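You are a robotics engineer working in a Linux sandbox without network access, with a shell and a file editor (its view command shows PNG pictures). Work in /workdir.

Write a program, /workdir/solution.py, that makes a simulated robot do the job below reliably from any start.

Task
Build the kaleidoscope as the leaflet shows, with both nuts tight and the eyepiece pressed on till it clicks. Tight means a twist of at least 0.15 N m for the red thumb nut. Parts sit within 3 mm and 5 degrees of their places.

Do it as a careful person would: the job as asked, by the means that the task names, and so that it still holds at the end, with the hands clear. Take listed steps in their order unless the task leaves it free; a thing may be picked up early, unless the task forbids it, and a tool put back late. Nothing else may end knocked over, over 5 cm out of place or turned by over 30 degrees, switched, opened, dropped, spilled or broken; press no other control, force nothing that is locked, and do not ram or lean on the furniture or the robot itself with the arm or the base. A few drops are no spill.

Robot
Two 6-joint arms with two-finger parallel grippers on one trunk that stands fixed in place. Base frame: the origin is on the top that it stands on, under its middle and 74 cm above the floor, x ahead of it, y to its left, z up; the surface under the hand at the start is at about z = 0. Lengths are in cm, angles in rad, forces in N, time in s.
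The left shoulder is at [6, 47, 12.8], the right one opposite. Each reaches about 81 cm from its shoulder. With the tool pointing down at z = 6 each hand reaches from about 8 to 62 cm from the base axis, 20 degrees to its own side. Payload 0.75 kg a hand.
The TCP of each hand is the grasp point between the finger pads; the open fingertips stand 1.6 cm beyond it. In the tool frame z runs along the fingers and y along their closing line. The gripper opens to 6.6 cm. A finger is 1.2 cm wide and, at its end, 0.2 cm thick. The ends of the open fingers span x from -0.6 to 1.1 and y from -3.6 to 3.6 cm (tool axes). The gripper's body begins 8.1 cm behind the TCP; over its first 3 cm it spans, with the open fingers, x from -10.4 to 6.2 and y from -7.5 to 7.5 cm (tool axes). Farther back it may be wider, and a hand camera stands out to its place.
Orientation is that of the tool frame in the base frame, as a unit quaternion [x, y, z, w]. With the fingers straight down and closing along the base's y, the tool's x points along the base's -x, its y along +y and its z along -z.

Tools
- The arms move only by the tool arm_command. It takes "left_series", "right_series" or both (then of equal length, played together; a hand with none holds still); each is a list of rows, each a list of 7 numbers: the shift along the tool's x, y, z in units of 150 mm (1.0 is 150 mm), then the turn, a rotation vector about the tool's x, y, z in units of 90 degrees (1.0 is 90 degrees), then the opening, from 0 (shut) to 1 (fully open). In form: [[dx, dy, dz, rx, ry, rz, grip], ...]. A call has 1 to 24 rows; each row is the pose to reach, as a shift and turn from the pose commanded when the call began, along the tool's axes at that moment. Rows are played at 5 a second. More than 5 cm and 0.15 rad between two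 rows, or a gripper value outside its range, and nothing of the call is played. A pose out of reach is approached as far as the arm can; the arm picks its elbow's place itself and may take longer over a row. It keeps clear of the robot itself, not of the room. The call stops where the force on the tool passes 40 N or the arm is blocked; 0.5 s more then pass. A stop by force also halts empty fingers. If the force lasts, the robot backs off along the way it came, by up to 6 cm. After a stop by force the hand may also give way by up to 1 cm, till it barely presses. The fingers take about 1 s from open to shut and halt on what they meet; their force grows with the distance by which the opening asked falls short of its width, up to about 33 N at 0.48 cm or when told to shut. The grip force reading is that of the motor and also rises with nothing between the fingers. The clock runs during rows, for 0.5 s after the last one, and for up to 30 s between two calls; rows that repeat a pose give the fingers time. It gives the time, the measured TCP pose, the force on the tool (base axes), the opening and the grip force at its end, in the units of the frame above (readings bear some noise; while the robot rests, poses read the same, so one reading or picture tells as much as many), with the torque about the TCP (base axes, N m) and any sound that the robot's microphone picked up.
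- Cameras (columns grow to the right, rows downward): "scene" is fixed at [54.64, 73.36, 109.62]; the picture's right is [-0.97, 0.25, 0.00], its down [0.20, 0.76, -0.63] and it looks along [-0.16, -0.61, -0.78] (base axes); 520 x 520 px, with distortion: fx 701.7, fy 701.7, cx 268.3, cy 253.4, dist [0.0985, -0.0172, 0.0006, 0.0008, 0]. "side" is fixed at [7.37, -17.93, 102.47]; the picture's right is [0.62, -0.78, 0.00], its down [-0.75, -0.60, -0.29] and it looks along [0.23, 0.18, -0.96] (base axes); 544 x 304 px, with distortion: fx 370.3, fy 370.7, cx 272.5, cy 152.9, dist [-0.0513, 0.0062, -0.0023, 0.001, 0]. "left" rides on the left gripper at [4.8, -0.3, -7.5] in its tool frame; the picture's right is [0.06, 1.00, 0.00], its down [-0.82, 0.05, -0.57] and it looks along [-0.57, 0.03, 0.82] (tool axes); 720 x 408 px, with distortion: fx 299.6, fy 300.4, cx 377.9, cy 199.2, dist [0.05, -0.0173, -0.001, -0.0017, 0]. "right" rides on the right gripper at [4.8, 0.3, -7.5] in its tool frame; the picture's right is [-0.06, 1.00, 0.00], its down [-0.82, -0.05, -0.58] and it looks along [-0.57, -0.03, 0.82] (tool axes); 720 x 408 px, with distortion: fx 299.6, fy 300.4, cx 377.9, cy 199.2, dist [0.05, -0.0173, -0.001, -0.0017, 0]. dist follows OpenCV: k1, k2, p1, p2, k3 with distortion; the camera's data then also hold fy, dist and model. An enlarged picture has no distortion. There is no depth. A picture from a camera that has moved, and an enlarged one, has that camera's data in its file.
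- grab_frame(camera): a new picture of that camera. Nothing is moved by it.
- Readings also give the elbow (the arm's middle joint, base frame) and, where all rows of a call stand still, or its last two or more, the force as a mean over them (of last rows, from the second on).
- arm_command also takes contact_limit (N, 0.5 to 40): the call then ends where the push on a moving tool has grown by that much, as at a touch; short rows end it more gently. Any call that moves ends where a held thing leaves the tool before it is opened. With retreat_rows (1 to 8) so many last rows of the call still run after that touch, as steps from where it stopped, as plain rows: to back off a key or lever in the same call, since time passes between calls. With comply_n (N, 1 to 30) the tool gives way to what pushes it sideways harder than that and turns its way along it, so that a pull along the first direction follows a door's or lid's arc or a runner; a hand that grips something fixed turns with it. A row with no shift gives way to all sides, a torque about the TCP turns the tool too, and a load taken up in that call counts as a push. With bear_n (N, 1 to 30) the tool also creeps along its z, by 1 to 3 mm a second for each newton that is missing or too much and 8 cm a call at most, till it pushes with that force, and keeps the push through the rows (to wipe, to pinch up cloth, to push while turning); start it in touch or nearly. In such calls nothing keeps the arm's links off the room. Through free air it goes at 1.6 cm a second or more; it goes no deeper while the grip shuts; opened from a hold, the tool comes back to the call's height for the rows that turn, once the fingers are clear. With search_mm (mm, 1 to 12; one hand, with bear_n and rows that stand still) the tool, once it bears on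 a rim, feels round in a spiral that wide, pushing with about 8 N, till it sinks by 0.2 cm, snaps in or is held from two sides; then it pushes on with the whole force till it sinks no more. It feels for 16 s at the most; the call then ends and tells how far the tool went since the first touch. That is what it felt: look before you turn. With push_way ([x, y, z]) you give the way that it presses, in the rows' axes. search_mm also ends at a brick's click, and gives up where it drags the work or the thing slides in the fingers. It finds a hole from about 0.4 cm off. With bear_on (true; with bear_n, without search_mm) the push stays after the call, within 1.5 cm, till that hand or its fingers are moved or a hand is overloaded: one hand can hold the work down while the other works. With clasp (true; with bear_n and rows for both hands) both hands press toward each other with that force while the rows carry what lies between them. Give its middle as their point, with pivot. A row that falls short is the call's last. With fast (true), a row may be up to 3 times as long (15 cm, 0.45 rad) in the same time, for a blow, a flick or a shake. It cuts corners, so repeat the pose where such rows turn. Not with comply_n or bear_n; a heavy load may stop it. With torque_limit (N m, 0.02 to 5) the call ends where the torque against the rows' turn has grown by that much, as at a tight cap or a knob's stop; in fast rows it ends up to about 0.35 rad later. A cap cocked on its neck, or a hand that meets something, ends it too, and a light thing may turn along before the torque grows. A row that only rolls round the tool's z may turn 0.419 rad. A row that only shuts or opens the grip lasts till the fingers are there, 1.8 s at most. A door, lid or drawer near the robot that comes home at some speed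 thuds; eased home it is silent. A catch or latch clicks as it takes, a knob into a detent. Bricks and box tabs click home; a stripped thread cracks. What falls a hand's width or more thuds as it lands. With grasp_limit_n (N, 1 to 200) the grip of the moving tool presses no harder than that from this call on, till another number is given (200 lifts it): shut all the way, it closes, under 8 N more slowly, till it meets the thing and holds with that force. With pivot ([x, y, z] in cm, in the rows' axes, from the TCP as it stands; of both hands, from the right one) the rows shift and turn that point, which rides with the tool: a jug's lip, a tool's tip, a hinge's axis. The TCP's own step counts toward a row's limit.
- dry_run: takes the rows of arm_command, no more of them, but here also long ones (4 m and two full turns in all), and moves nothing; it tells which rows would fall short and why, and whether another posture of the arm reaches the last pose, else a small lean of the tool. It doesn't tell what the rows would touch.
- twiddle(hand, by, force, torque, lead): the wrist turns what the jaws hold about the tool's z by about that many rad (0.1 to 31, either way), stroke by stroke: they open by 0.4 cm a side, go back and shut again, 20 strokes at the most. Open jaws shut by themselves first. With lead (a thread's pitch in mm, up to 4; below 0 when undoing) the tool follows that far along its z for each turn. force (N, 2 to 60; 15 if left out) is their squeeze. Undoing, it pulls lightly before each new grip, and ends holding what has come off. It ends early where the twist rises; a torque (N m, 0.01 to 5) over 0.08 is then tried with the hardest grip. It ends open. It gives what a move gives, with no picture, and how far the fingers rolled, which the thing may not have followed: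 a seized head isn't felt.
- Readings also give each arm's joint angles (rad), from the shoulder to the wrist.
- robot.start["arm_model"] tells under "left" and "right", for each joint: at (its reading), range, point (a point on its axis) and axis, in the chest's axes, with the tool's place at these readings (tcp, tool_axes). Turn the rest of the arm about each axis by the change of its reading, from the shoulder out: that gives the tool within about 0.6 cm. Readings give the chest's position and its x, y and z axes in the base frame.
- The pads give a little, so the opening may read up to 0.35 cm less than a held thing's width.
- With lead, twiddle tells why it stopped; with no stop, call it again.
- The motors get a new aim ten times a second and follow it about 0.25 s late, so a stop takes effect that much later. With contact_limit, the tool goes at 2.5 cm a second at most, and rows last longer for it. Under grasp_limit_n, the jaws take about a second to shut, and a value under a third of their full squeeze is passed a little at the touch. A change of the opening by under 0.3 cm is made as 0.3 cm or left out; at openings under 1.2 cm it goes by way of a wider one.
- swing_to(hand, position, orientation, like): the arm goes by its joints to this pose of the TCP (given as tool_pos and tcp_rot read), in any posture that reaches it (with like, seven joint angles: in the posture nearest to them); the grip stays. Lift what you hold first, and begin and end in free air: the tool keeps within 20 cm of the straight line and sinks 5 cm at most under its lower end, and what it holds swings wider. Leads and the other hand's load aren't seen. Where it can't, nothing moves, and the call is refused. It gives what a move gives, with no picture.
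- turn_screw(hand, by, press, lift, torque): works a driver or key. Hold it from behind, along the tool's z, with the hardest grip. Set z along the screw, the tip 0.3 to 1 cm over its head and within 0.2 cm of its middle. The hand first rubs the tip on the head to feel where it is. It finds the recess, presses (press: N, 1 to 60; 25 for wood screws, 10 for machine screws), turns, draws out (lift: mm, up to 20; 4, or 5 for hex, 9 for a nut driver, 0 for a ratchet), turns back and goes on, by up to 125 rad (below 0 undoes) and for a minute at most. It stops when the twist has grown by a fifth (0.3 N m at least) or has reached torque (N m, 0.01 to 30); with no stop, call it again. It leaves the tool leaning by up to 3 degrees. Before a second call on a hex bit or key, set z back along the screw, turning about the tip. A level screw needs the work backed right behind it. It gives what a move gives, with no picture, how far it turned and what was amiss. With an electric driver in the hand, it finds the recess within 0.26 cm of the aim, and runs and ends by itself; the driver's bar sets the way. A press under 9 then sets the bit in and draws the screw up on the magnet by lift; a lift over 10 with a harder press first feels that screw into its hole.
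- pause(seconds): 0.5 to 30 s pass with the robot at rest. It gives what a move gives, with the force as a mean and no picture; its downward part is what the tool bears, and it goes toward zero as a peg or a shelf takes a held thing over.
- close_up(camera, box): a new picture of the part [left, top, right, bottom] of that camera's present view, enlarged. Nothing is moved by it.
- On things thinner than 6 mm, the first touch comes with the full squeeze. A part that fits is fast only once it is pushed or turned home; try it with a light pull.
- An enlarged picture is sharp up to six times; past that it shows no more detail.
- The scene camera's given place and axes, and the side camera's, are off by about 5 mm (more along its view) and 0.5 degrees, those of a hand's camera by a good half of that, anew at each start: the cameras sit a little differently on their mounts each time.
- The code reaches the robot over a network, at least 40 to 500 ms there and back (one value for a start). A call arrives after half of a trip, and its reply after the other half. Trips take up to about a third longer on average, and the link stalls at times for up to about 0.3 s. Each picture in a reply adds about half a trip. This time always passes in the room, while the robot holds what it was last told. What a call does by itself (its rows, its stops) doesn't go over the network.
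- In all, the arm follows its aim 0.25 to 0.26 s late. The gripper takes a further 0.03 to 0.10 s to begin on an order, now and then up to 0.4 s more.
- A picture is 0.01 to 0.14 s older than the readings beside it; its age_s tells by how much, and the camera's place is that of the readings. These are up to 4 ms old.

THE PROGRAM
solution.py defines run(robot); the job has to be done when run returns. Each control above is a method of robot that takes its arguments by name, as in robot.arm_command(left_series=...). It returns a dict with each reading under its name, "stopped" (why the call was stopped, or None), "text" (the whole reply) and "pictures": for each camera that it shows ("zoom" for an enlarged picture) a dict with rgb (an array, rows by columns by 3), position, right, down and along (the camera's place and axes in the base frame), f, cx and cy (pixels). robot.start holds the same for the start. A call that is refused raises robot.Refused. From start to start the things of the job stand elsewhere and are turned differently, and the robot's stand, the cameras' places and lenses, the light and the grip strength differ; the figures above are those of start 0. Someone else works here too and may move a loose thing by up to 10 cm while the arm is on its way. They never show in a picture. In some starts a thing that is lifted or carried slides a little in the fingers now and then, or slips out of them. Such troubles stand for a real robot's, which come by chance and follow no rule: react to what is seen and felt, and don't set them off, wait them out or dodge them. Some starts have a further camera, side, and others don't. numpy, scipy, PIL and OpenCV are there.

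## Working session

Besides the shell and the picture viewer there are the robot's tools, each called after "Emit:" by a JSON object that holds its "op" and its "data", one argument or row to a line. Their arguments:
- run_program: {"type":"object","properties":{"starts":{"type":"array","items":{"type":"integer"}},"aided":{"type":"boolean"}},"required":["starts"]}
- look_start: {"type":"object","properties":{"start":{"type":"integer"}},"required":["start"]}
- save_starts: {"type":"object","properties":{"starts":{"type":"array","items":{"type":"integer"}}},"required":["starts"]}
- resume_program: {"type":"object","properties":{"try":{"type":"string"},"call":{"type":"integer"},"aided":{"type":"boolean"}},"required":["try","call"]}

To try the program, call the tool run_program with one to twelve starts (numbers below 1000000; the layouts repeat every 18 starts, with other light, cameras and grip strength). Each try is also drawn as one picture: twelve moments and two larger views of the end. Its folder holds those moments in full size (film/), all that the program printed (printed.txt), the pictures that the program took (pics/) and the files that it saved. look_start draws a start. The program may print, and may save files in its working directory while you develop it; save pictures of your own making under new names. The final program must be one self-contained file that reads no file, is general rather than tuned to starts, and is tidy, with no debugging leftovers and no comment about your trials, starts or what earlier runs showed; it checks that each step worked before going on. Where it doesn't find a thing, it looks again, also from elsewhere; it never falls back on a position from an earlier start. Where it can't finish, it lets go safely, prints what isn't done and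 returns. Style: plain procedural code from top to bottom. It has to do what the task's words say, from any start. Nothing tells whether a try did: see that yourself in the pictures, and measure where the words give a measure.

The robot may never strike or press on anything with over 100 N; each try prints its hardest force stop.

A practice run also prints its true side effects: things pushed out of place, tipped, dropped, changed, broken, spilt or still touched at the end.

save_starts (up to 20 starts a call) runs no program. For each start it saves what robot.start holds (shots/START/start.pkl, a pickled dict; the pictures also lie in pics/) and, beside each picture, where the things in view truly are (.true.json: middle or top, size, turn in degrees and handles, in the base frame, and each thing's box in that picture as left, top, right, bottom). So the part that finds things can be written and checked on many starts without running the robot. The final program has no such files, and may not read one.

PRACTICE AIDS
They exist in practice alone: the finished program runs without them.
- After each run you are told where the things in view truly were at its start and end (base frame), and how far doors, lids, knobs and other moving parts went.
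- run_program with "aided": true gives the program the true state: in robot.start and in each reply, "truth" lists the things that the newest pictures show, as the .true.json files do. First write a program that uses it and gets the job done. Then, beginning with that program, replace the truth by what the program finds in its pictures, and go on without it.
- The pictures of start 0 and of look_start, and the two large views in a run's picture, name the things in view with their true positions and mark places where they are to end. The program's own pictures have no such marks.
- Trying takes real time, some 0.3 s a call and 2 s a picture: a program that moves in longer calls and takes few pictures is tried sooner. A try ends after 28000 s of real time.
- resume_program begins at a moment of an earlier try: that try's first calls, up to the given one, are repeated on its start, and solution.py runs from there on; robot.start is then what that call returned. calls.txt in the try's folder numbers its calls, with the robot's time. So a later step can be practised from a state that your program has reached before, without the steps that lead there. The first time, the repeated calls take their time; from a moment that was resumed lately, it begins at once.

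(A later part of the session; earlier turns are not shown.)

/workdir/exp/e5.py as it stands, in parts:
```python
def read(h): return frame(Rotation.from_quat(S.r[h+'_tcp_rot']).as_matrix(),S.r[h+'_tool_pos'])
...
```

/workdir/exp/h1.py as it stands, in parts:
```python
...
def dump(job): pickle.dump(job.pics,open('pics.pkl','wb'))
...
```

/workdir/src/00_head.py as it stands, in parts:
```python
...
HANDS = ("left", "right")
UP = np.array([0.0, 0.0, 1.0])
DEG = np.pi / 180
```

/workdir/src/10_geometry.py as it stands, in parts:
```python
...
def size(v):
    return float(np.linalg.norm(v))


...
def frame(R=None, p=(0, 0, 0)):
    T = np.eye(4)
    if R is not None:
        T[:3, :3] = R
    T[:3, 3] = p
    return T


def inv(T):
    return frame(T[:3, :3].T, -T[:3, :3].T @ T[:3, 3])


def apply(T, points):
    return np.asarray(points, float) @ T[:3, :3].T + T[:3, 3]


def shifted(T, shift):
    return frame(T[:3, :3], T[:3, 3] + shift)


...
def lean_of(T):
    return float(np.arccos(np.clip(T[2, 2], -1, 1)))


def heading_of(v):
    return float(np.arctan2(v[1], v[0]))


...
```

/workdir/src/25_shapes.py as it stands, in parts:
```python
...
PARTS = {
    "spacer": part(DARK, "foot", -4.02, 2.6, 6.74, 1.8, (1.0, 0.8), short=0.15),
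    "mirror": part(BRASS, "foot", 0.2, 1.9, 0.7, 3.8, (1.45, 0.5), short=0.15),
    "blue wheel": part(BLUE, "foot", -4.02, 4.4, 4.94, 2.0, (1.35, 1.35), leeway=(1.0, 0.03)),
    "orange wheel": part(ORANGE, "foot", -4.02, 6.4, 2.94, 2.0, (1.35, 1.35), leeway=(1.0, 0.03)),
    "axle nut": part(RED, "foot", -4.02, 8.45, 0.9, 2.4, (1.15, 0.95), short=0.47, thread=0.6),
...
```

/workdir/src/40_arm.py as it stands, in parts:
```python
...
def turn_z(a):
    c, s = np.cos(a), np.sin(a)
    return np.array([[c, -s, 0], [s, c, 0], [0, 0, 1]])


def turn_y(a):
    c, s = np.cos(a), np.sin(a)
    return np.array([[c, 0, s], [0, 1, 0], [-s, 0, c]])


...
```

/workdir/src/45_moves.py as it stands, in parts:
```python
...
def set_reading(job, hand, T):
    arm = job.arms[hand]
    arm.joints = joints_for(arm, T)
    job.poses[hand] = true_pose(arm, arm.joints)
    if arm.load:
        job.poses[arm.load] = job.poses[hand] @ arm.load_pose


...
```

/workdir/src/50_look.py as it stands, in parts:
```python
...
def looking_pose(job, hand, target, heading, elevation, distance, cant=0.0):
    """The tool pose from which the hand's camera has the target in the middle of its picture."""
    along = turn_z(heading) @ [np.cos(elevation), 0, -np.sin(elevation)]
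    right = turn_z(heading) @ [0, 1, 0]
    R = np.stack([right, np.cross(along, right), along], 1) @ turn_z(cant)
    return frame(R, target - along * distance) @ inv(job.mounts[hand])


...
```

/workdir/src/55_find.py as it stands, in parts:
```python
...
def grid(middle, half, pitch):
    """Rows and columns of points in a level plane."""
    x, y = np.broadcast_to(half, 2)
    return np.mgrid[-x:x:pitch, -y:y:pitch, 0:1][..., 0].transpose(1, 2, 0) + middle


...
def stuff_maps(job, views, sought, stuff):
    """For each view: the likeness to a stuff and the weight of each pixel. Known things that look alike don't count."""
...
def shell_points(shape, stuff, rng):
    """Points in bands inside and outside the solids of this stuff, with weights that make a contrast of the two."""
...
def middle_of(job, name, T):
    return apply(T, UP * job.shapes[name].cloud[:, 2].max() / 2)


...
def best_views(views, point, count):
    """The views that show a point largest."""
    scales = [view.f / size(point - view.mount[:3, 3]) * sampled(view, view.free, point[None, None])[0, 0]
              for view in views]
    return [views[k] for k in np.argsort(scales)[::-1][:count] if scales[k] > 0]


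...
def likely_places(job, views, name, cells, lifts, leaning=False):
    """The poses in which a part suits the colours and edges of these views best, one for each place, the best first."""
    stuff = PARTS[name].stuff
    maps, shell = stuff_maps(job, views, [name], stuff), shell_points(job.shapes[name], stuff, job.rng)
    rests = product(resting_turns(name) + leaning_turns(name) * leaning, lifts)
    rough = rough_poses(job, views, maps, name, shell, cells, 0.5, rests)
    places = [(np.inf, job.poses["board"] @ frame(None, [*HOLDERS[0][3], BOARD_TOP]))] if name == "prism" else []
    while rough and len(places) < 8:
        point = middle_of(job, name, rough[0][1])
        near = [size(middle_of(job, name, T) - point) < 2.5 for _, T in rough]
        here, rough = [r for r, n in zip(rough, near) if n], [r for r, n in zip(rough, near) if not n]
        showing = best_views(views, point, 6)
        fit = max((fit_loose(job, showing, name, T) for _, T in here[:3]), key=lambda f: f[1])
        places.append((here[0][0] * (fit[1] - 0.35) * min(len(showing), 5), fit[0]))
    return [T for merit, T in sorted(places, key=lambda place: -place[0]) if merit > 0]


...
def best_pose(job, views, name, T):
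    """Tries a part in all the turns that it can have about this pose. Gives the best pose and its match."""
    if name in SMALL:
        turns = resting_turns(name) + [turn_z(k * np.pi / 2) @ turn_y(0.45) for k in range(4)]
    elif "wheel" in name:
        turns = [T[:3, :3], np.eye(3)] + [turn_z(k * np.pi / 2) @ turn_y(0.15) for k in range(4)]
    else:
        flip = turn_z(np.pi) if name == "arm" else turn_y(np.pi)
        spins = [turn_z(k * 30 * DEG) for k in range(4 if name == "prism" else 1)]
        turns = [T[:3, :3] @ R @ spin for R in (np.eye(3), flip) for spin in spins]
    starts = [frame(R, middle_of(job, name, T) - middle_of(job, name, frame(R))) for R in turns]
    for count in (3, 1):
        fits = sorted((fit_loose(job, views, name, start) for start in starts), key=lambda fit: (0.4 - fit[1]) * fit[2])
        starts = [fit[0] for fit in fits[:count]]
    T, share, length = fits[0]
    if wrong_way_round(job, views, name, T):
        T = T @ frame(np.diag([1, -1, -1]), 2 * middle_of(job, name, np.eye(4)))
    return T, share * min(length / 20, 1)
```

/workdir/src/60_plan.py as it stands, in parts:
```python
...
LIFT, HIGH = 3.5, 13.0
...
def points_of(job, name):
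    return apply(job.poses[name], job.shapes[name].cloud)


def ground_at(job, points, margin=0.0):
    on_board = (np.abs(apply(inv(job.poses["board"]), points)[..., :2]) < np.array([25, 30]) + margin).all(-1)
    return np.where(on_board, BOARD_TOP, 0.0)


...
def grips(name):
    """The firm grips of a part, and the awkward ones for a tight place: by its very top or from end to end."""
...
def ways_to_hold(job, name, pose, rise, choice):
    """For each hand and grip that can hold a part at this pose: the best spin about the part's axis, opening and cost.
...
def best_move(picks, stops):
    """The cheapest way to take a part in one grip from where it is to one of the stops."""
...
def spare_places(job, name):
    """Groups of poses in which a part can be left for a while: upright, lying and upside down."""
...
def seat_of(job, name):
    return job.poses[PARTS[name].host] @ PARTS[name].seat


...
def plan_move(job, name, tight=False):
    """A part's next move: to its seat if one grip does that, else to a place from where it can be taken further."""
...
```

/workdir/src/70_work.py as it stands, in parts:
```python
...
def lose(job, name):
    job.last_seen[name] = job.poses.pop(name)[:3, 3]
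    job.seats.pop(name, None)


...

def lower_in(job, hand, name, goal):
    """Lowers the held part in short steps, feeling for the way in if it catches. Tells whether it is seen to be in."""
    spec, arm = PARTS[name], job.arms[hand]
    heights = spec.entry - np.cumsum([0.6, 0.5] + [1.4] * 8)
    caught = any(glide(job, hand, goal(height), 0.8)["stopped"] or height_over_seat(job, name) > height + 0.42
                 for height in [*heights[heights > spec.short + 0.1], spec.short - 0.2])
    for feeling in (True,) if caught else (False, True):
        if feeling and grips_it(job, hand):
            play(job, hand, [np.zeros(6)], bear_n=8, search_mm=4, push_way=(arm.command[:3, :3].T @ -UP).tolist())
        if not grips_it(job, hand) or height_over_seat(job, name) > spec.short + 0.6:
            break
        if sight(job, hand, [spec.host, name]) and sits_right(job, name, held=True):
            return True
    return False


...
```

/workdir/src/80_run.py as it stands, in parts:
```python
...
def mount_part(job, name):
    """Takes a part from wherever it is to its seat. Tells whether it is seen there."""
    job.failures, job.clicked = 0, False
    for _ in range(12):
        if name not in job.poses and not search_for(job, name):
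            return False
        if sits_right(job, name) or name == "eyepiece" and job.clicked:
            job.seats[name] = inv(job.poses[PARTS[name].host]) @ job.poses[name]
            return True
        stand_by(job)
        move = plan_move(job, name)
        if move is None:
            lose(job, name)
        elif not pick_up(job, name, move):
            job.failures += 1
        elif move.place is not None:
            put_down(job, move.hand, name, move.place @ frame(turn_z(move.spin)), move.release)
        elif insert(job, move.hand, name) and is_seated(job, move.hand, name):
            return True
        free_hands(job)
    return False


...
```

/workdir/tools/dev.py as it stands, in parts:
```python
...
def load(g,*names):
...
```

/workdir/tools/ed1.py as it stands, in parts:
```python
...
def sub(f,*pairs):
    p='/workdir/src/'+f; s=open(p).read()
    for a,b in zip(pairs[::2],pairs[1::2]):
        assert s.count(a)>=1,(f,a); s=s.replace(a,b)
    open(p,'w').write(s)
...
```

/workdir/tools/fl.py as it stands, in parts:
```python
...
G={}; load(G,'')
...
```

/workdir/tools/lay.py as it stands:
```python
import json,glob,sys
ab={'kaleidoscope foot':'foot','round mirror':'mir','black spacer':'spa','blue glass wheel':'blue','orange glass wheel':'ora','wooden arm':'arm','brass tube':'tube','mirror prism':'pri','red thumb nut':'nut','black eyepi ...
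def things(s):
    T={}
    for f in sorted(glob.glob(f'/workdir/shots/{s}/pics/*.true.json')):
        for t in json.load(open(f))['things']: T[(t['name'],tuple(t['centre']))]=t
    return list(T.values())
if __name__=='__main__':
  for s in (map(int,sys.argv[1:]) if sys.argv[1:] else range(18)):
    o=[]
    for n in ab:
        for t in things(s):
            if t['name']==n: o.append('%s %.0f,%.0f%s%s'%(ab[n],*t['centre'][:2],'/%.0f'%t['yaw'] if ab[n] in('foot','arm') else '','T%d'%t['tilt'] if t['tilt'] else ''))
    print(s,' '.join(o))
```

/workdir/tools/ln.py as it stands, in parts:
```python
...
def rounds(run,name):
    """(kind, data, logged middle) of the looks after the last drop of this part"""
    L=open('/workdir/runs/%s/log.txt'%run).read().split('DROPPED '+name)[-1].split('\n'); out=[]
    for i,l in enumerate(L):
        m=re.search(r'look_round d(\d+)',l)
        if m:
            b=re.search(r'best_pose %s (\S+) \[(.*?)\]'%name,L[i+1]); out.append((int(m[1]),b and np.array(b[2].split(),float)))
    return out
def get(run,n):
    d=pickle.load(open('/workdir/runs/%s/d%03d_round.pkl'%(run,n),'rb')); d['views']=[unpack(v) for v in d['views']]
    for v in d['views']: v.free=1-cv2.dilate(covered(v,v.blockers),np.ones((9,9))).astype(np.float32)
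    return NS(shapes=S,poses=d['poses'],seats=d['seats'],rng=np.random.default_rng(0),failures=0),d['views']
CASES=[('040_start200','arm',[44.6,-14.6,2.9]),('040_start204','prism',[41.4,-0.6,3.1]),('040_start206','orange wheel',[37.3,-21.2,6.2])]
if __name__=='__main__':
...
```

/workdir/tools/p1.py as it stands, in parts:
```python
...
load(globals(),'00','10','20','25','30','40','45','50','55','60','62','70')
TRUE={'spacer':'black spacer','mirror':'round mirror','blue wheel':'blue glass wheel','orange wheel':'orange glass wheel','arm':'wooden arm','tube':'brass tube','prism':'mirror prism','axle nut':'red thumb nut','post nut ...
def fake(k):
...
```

View /workdir/view/m.png

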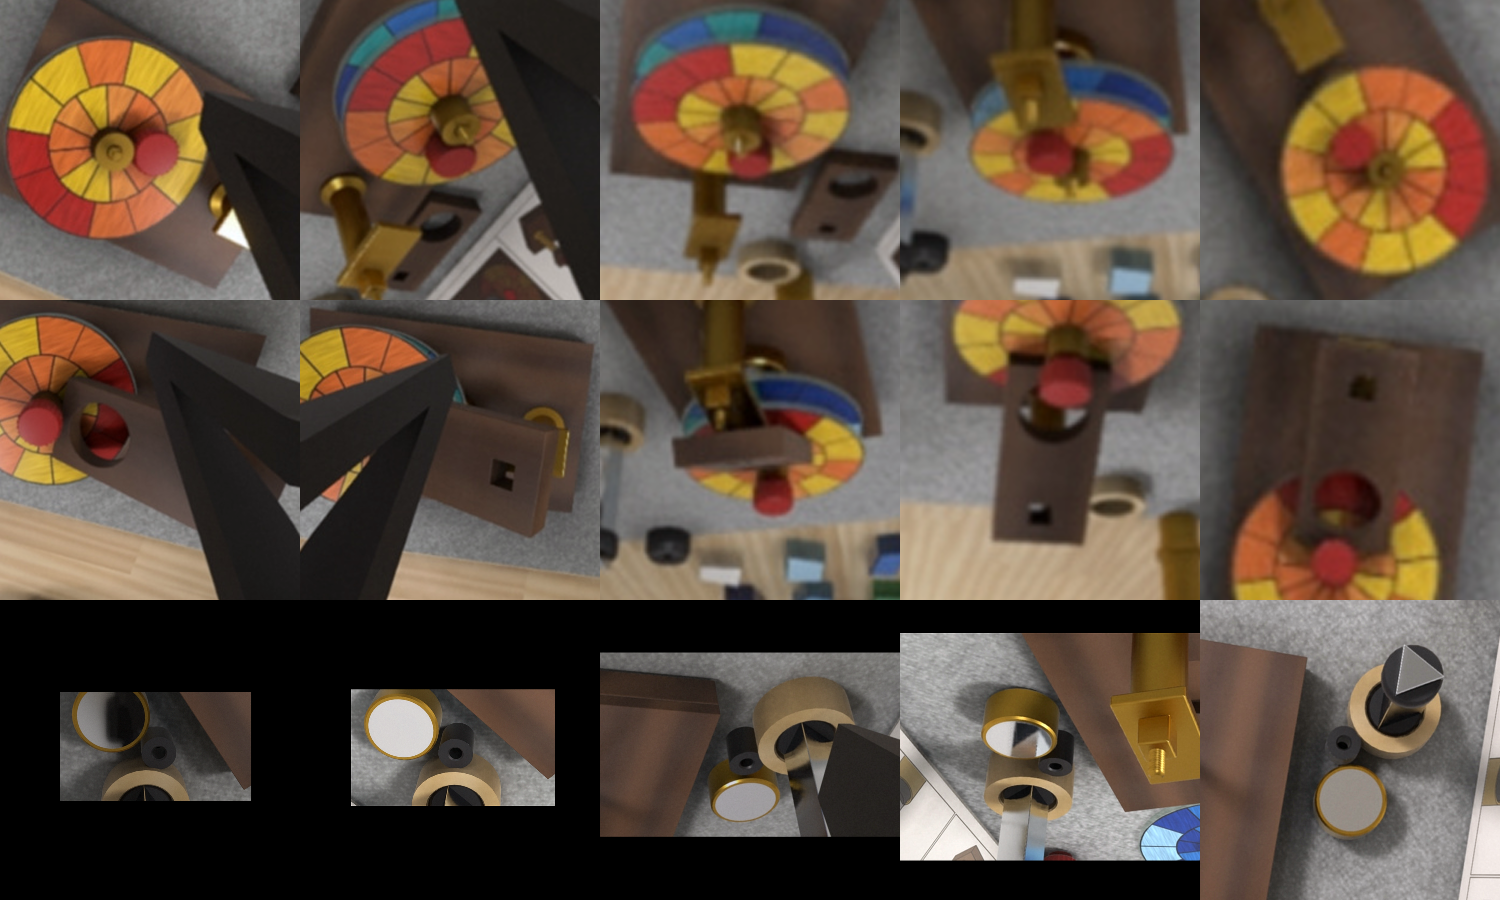

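```bash
cd /workdir && cat tools/fl.py | head -30; cat > tools/ln7.py <<'EOF'
from ln import *
_maps=G['stuff_maps']
for run,name,ns,p in (('041_start214','axle nut',(49,58),[31.4,-1.8,8.7]),('041_start209','arm',(48,65),[29.3,-0.3,11.0])):
  for n in ns:
    job,V=get(run,n); job.poses.pop(name,None)
    for extra in ([],['orange wheel'],['orange wheel','foot']):
        G['stuff_maps']=lambda job,views,sought,stuff:_maps(job,views,sought+extra,stuff)
        t=time.time(); P=likely_places(job,V,name,grid(np.array([p[0]+1,p[1]-1,0]),(16,16),0.5),(0, 1.4, 2.6, 5, 7, 10.6))
        print(name,n,len(V),extra,'%.0fs'%(time.time()-t),[(middle_of(job,name,T).round(1).tolist(),round(lean_of(T)/DEG)) for T in P[:4]],flush=True)
EOF
./py tools/ln7.py
```

```text
from dev import *
import numpy as np, cv2, re
G={}; load(G,'')
def cases(pat='039*',names=None):
    for r in sorted(glob.glob('/workdir/runs/'+pat)):
        for f in sorted(glob.glob(r+'/d*_flip_*.pkl')):
            d=pickle.load(open(f,'rb'))
            if names and not any(n in d['name'] for n in names): continue
            d['views']=[unpack(v) for v in d['views']]; d['tag']=r.split('start')[1]+':'+f.split('/')[-1][:4]
            d['lean']=d['truth'][2] if d['truth'] else round(G['lean_of'](d['T'])/G['DEG']/90)*90
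            yield d
def crop(v,p,rad,S=200):
    c=G['apply'](G['inv'](v.mount),p); px=G['project'](v,c); r=rad*v.f/c[2]
    M=np.array([[S/2/r,0,S/2-px[0]*S/2/r],[0,S/2/r,S/2-px[1]*S/2/r]])
    return cv2.warpAffine(np.clip(v.image,0,255).astype(np.uint8),M,(S,S),flags=cv2.INTER_CUBIC)[...,::-1]
if __name__=='__main__':
    rows=[];seen=set()
    for d in cases():
        key=(d['tag'].split(':')[0],d['name'].split()[-1])
        if d['lean']==180 and key not in seen and key[0] in ('913','3','28') and (key[1]!='eyepiece' or key[0]=='3'):
            seen.add(key); job=G['SimpleNamespace'](shapes=G['all_shapes']())
            ims=[crop(v,G['middle_of'](job,d['name'],d['T']),3.0 if 'nut' not in d['name'] else 2,230) for v in d['views']][:6]
            rows.append(np.hstack(ims+[np.zeros((230,230,3),np.uint8)]*(6-len(ims))))
    cv2.imwrite('/workdir/view/m.png',np.vstack(rows))
def uprights(pats,names):
    for pat in pats:
      for r in sorted(glob.glob('/workdir/runs/'+pat)):
        last=None
        for l in open(r+'/log.txt'):
            if 'plan_move' in l or 'TURN' in l: break
axle nut 49 6 [] 1s [([29.8, -3.9, 3.3], 6), ([32.8, 3.2, 4.9], 98), ([27.4, -1.7, 4.9], 100), ([30.8, -6.7, 2.2], 90)]
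axle nut 49 6 ['orange wheel'] 2s [([31.3, -1.8, 8.8], 0), ([26.0, -0.1, 7.4], 54), ([41.4, -10.7, 2.3], 88), ([28.2, 3.7, 7.4], 81)]
axle nut 49 6 ['orange wheel', 'foot'] 2s [([31.3, -1.8, 8.8], 0), ([41.6, -10.4, 2.2], 89), ([39.5, -8.6, 3.6], 90), ([29.0, 12.7, 3.3], 180)]
axle nut 58 8 [] 1s [([31.8, 3.2, 4.8], 92), ([27.0, -1.8, 4.8], 95), ([31.2, 5.5, 6.8], 97)]
axle nut 58 8 ['orange wheel'] 2s [([31.3, -1.9, 8.7], 4), ([26.0, -0.2, 7.6], 60), ([28.2, 3.7, 7.5], 82), ([28.0, 3.7, 12.9], 92)]
axle nut 58 8 ['orange wheel', 'foot'] 2s [([31.4, -2.0, 9.3], 73), ([26.4, 4.1, 2.2], 88), ([28.4, 3.9, 7.5], 95), ([26.3, -0.0, 7.1], 103)]
arm 48 7 [] 3s [([29.1, -1.3, 12.4], 7), ([30.0, -4.2, 8.1], 10), ([29.9, -7.3, 8.5], 10), ([33.6, -4.0, 6.2], 12)]
arm 48 7 ['orange wheel'] 3s [([29.1, -1.3, 12.4], 7), ([29.7, -4.5, 12.1], 4), ([30.0, -4.9, 8.5], 7), ([32.4, -3.6, 12.2], 5)]
arm 48 7 ['orange wheel', 'foot'] 3s [([29.1, -5.6, 2.3], 4), ([25.2, 5.9, 1.7], 12), ([25.5, 2.4, 1.7], 11), ([25.8, -3.0, 2.8], 3)]
arm 65 8 [] 3s [([29.1, -0.3, 12.5], 2), ([28.9, -0.0, 12.4], 3), ([29.7, -2.6, 8.7], 5), ([28.6, 3.5, 12.2], 1)]
arm 65 8 ['orange wheel'] 3s [([29.1, -0.3, 12.5], 2), ([32.0, -2.9, 12.5], 12), ([29.2, -4.4, 12.1], 8), ([28.5, 1.0, 12.4], 7)]
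arm 65 8 ['orange wheel', 'foot'] 3s [([29.0, -5.6, 2.3], 5), ([31.2, -5.4, 2.5], 2), ([33.7, -2.2, 2.8], 2), ([25.3, 6.8, 1.5], 4)]
```

```bash
cd /workdir && cat > /tmp/e.py <<'EOF'
from ed1 import sub
sub('55_find.py',
'''    stuff = PARTS[name].stuff
    maps, shell = stuff_maps(job, views, [name], stuff), shell_points(job.shapes[name], stuff, job.rng)
''','''    stuff, beneath = PARTS[name].stuff, ["orange wheel"] * (max(lifts) > PARTS["orange wheel"].seat[2, 3])
    maps, shell = stuff_maps(job, views, [name, *beneath], stuff), shell_points(job.shapes[name], stuff, job.rng)
''',
'''    else:
        flip = turn_z(np.pi) if name == "arm" else turn_y(np.pi)
        spins = [turn_z(k * 30 * DEG) for k in range(4 if name == "prism" else 1)]
        turns = [T[:3, :3] @ R @ spin for R in (np.eye(3), flip) for spin in spins]
''','''    elif name == "arm":
        turns = [T[:3, :3] @ turn_z(heading) @ turn_y(tilt) for heading in (0, np.pi) for tilt in (0, -0.4, 0.4)]
    else:
        spins = [turn_z(k * 30 * DEG) for k in range(4 if name == "prism" else 1)]
        turns = [T[:3, :3] @ turn_y(flip) @ spin for flip in (0, np.pi) for spin in spins]
''')
EOF
cd tools && PYTHONPATH=/workdir/tools ../py /tmp/e.py; cd ..; cat > tools/ln8.py <<'EOF'
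from ln import *
run,name='041_start209','arm'
for n,p in ((47,None),(66,[29.1,-0.3,12.5]),(66,[29.1,-1.3,12.4])):
    job,V=get(run,n); job.poses.pop(name,None); T=seat_of(job,name)
    if p: T=shifted(T,p-middle_of(job,name,T))
    T,s=best_pose(job,V,name,T); print(n,'%.2f'%s,middle_of(job,name,T),round(lean_of(T)/DEG))
    if s>.62: pickle.dump((job.poses,job.seats,T),open('/tmp/ln_041_start209.pkl','wb'))
run,name='041_start214','axle nut'
job,V=get(run,58); job.poses.pop(name,None)
P=likely_places(job,V,name,grid(np.array([32,-3,0]),(16,16),0.5),(0, 1.4, 2.6, 5, 7, 10.6))
T,s=best_pose(job,best_views(V,P[0][:3,3],5),name,P[0]); print('%.2f'%s,middle_of(job,name,T),round(lean_of(T)/DEG))
pickle.dump((job.poses,job.seats,T),open('/tmp/ln_041_start214.pkl','wb'))
run,name='041_start208','spacer'; p=np.array([36.1,5.4,2])
n=[n for n,m in rounds(run,'spacer') if m is not None and size((m-p)[:2])<2][0]; job,V=get(run,n)
T,s=best_pose(job,V,name,frame(None,p-UP*.9)); print('%.2f'%s,middle_of(job,name,T),round(lean_of(T)/DEG))
pickle.dump((job.poses,job.seats,T),open('/tmp/ln_041_start208.pkl','wb'))
EOF
./py tools/ln8.py
```

```text
47 0.51 [29.194 -0.719 10.733] 21
66 0.53 [29.078 -0.15  11.894] 18
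66 0.83 [29.164 -0.504 11.073] 28Traceback (most recent call last):
  File "/workdir/tools/ln8.py", line 10, in <module>
    P=likely_places(job,V,name,grid(np.array([32,-3,0]),(16,16),0.5),(0, 1.4, 2.6, 5, 7, 10.6))
  File "/workdir/src/55_find.py", line 160, in likely_places
    stuff, beneath = PARTS[name].stuff, ["orange wheel"] * (max(lifts) > PARTS["orange wheel"].seat[2, 3])
                                        ~~~~~~~~~~~~~~~~~^~~~~~~~~~~~~~~~~~~~~~~~~~~~~~~~~~~~~~~~~~~~~~~~~
TypeError: can't multiply sequence by non-int of type 'numpy.bool'
```

```bash
cd /workdir && grep -c "plan_move [a-z ]* -> None" runs/03[46]*/log.txt | grep -v ":0"; cat > /tmp/e.py <<'EOF'
from ed1 import sub
sub('55_find.py','(max(lifts) > PARTS["orange wheel"].seat[2, 3])','(max(lifts) > 6)',
'''    """The poses in which a part suits the colours and edges of these views best, one for each place, the best first."""
''','''    """The poses in which a part suits the colours and edges of these views best, one for each place, the best first.

    The part is tried at each of the lifts over the ground; with the high ones it may lie on the orange wheel.
    """
''')
sub('70_work.py','''def lower_in(job, hand, name, goal):''','''def make_room(job, name):
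    """Moves the nearest loose and low part away from one that no hand can get at."""
    loose = [n for n in PARTS if n in job.poses and n not in (name, "tube", "prism", *job.seats)]
    gaps = {n: cKDTree(points_of(job, n)).query(points_of(job, name))[0].min() for n in loose}
    for near in sorted((n for n in loose if gaps[n] < 4), key=gaps.get):
        firm = grips(near)[0]
        stops = [SimpleNamespace(place=place, ways=ways_to_hold(job, near, place, LIFT, firm), to_go=0.0)
                 for place in spare_places(job, near)[0]]
        move = best_move(ways_to_hold(job, near, job.poses[near], LIFT, firm), stops)
        if move and pick_up(job, near, move):
            put_down(job, move.hand, near, move.place @ frame(turn_z(move.spin)), move.release)
            return


def lower_in(job, hand, name, goal):''')
sub('80_run.py','''        if move is None:
            lose(job, name)
''','''        if move is None:
            make_room(job, name)
            lose(job, name)
''')
EOF
cd tools && PYTHONPATH=/workdir/tools ../py /tmp/e.py; cd ..; ./py tools/ln8.py; cat > tools/ln4.py <<'EOF'
from p1 import *
def pick_up(job,n,m): print('  pick',n,m.hand,round(m.cost,1)); return True
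def put_down(job,h,n,place,o): print('  put',n,place[:3,3]); job.poses[n]=place
for run,name in (('041_start208','spacer'),('041_start209','arm'),('041_start214','axle nut'),('040_start200','arm')):
    poses,seats,T=pickle.load(open(f'/tmp/ln_{run}.pkl','rb'))
    job=fake(int(run[-3:])%18); job.poses.update({n:p for n,p in poses.items() if n not in HANDS}); job.seats=seats; job.poses[name]=T
    for h,arm in job.arms.items():
        set_reading(job,h,looking_pose(job,h,job.poses['foot'][:3,3]+UP*7,(-80 if h=='left' else 80)*DEG,33*DEG,44))
    for f in range(3):
        t=time.time(); m=plan_move(job,name)
        print(run,name,'%.0fs'%(time.time()-t),m and (m.hand,round(m.cost,1),m.place is not None and m.place[:3,3], m.width))
        if m: break
        make_room(job,name)
EOF
./py tools/ln4.py
```

```text
47 0.51 [29.194 -0.719 10.733] 21
66 0.53 [29.078 -0.15  11.894] 18
66 0.83 [29.164 -0.504 11.073] 28
0.85 [31.329 -1.907  8.759] 2
0.85 [36.094  5.372  1.993] 0
041_start208 spacer 1s NoneTraceback (most recent call last):
  File "/workdir/src/45_moves.py", line 128, in regain_command
    take_readings(job, job.robot.swing_to(hand=hand, position=command[:3, 3].tolist(), like=arm.joint_readings,
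                       ^^^^^^^^^
AttributeError: 'types.SimpleNamespace' object has no attribute 'robot'

During handling of the above exception, another exception occurred:

Traceback (most recent call last):
  File "/workdir/tools/ln4.py", line 13, in <module>
    make_room(job,name)
    ~~~~~~~~~^^^^^^^^^^
  File "/workdir/src/70_work.py", line 222, in make_room
    if move and pick_up(job, near, move):
                ~~~~~~~^^^^^^^^^^^^^^^^^
  File "/workdir/src/70_work.py", line 172, in pick_up
    if travel(job, hand, planned @ BACK) and sight(job, hand, [name]):
       ~~~~~~^^^^^^^^^^^^^^^^^^^^^^^^^^^
  File "/workdir/src/60_plan.py", line 60, in travel
    regain_command(job, hand)
    ~~~~~~~~~~~~~~^^^^^^^^^^^
  File "/workdir/src/45_moves.py", line 131, in regain_command
    except job.robot.Refused:
           ^^^^^^^^^
AttributeError: 'types.SimpleNamespace' object has no attribute 'robot'
```

```bash
cd /workdir && sed -i 's/^for run,name in ((/import p1; p1.pick_up=pick_up; p1.put_down=put_down\nfor run,name in ((/' tools/ln4.py && ./py tools/ln4.py
```

```text
041_start208 spacer 1s None
  pick mirror right 3.3
  put mirror [ 10. -12.   0.]
041_start208 spacer 1s None
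041_start208 spacer 1s None
041_start209 arm 0s ('right', np.float64(2.0), False, 5.2)
041_start214 axle nut 0s ('right', np.float64(1.7), False, 2.4)
040_start200 arm 0s None
040_start200 arm 0s None
040_start200 arm 0s None
```

```bash
cd /workdir && cat > tools/boxed.py <<'EOF'
from p1 import *
import p1
def pick_up(job,n,m): return True
def put_down(job,h,n,place,o): job.poses[n]=place; job.moved.append(n)
p1.pick_up=pick_up; p1.put_down=put_down
rng=np.random.default_rng(int(sys.argv[1])); order=list(PARTS); res=[]
for trial in range(int(sys.argv[2])):
    k=int(rng.integers(18)); job=fake(k); name=str(rng.choice(['spacer','mirror','axle nut','post nut','eyepiece','tube','prism'])); job.moved=[]
    for n in order[:order.index(name)]: job.poses[n]=seat_of(job,n); job.seats[n]=PARTS[n].seat
    tree=cKDTree(np.vstack([points_of(job,n) for n in job.poses if n in job.shapes and n!=name]))
    for _ in range(3000):
        lying=name in ('tube','prism') or rng.random()<.6
        R=turn_z(rng.uniform(0,6.28))@turn_y(np.pi/2*lying); p=job.poses['foot'][:3,3]+[*rng.uniform(-16,16,2),0]
        onfoot=(np.abs(apply(inv(job.poses['foot']),p)[:2])<[9.3,6]).all()
        T=frame(R,p-R@UP*job.shapes[name].cloud[:,2].max()/2); pts=apply(T,job.shapes[name].cloud)
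        z=3.6 if onfoot else float(ground_at(job,p)); T=shifted(T,UP*(z-pts[:,2].min())); pts=apply(T,job.shapes[name].cloud)
        high=pts[pts[:,2]>z+.7]; d=tree.query(high)[0].min()
        if d>.3 and (lying*d<.7) and (onfoot or not (np.abs(apply(inv(job.poses['foot']),pts)[:,:2])<[9.8,6.5]).all(1).any()) and apply(inv(job.poses['board']),pts)[:,0].max()<5 and np.ptp(ground_at(job,pts))==0: break
    job.poses[name]=T; out='ok'; t=time.time()
    if not plan_move(job,name):
        out='NONE'
        for _ in range(2):
            n0=len(job.moved); make_room(job,name)
            if len(job.moved)>n0 and plan_move(job,name): out='room'; break
        if out=='NONE' and name!='prism':
            job.poses.pop('prism')
            if 'prism' not in job.seats and plan_move(job,name): out='noprism'
    print(out,k,name,'lying' if lying else 'up','onfoot' if onfoot else '',(inv(job.poses['foot'])@frame(None,middle_of(job,name,T)))[:2,3].round(1),round(heading_of((inv(job.poses['foot'])@T)[:3,2])/DEG)*lying,job.moved,flush=True)
EOF
(timeout 550 ./py tools/boxed.py 1 150 > /tmp/bx1.txt 2>&1 &  timeout 550 ./py tools/boxed.py 2 150 > /tmp/bx2.txt 2>&1; wait); cat /tmp/bx[12].txt | cut -d' ' -f1 | sort | uniq -c; cat /tmp/bx[12].txt | grep -v ^ok | sort -k1,1 -k3,4 | head -70
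```

```text
      6 NONE
      5 noprism
    289 ok
NONE 14 axle nut lying  [-5.7 14.9] -6 []
NONE 3 axle nut lying  [-5.7  7.8] 139 []
NONE 6 eyepiece up onfoot [4.3 2.4] 0 []
NONE 4 post nut up  [ 4.7 14.9] 0 []
NONE 14 tube lying onfoot [7.8 3.4] -36 []
NONE 5 tube lying onfoot [ 9.3 -2.2] -133 []
noprism 11 axle nut lying  [-5.1 14.7] 6 []
noprism 4 axle nut up  [-3.8 14.1] 0 []
noprism 4 axle nut up  [-4.8 13.7] 0 []
noprism 12 spacer lying  [-0.7 14.8] 170 ['mirror']
noprism 5 spacer up  [-5.8 14.5] 0 []
```

```bash
cd /workdir && python3 - <<'EOF'
import re
p='src/70_work.py'; s=open(p).read(); a=s.index('def make_room'); b=s.index('def lower_in'); open(p,'w').write(s[:a]+s[b:])
p='src/80_run.py'; s=open(p).read(); open(p,'w').write(s.replace('            make_room(job, name)\n',''))
EOF
tools/x.sh && ./py tools/lint.py solution.py s && md5sum solution.py && cp solution.py exp/final_v2.py.txt && rm -rf /tmp/src_ctx12a && cp -r src /tmp/src_ctx12a && diff exp/final_v1.py.txt solution.py | grep -c '^[<>]'
```

```text
built 2034
undefined set()
unused set()
longest line 120 lines 2034
05e1305c3081227f9221f39cc5b386c6  solution.py
88
```

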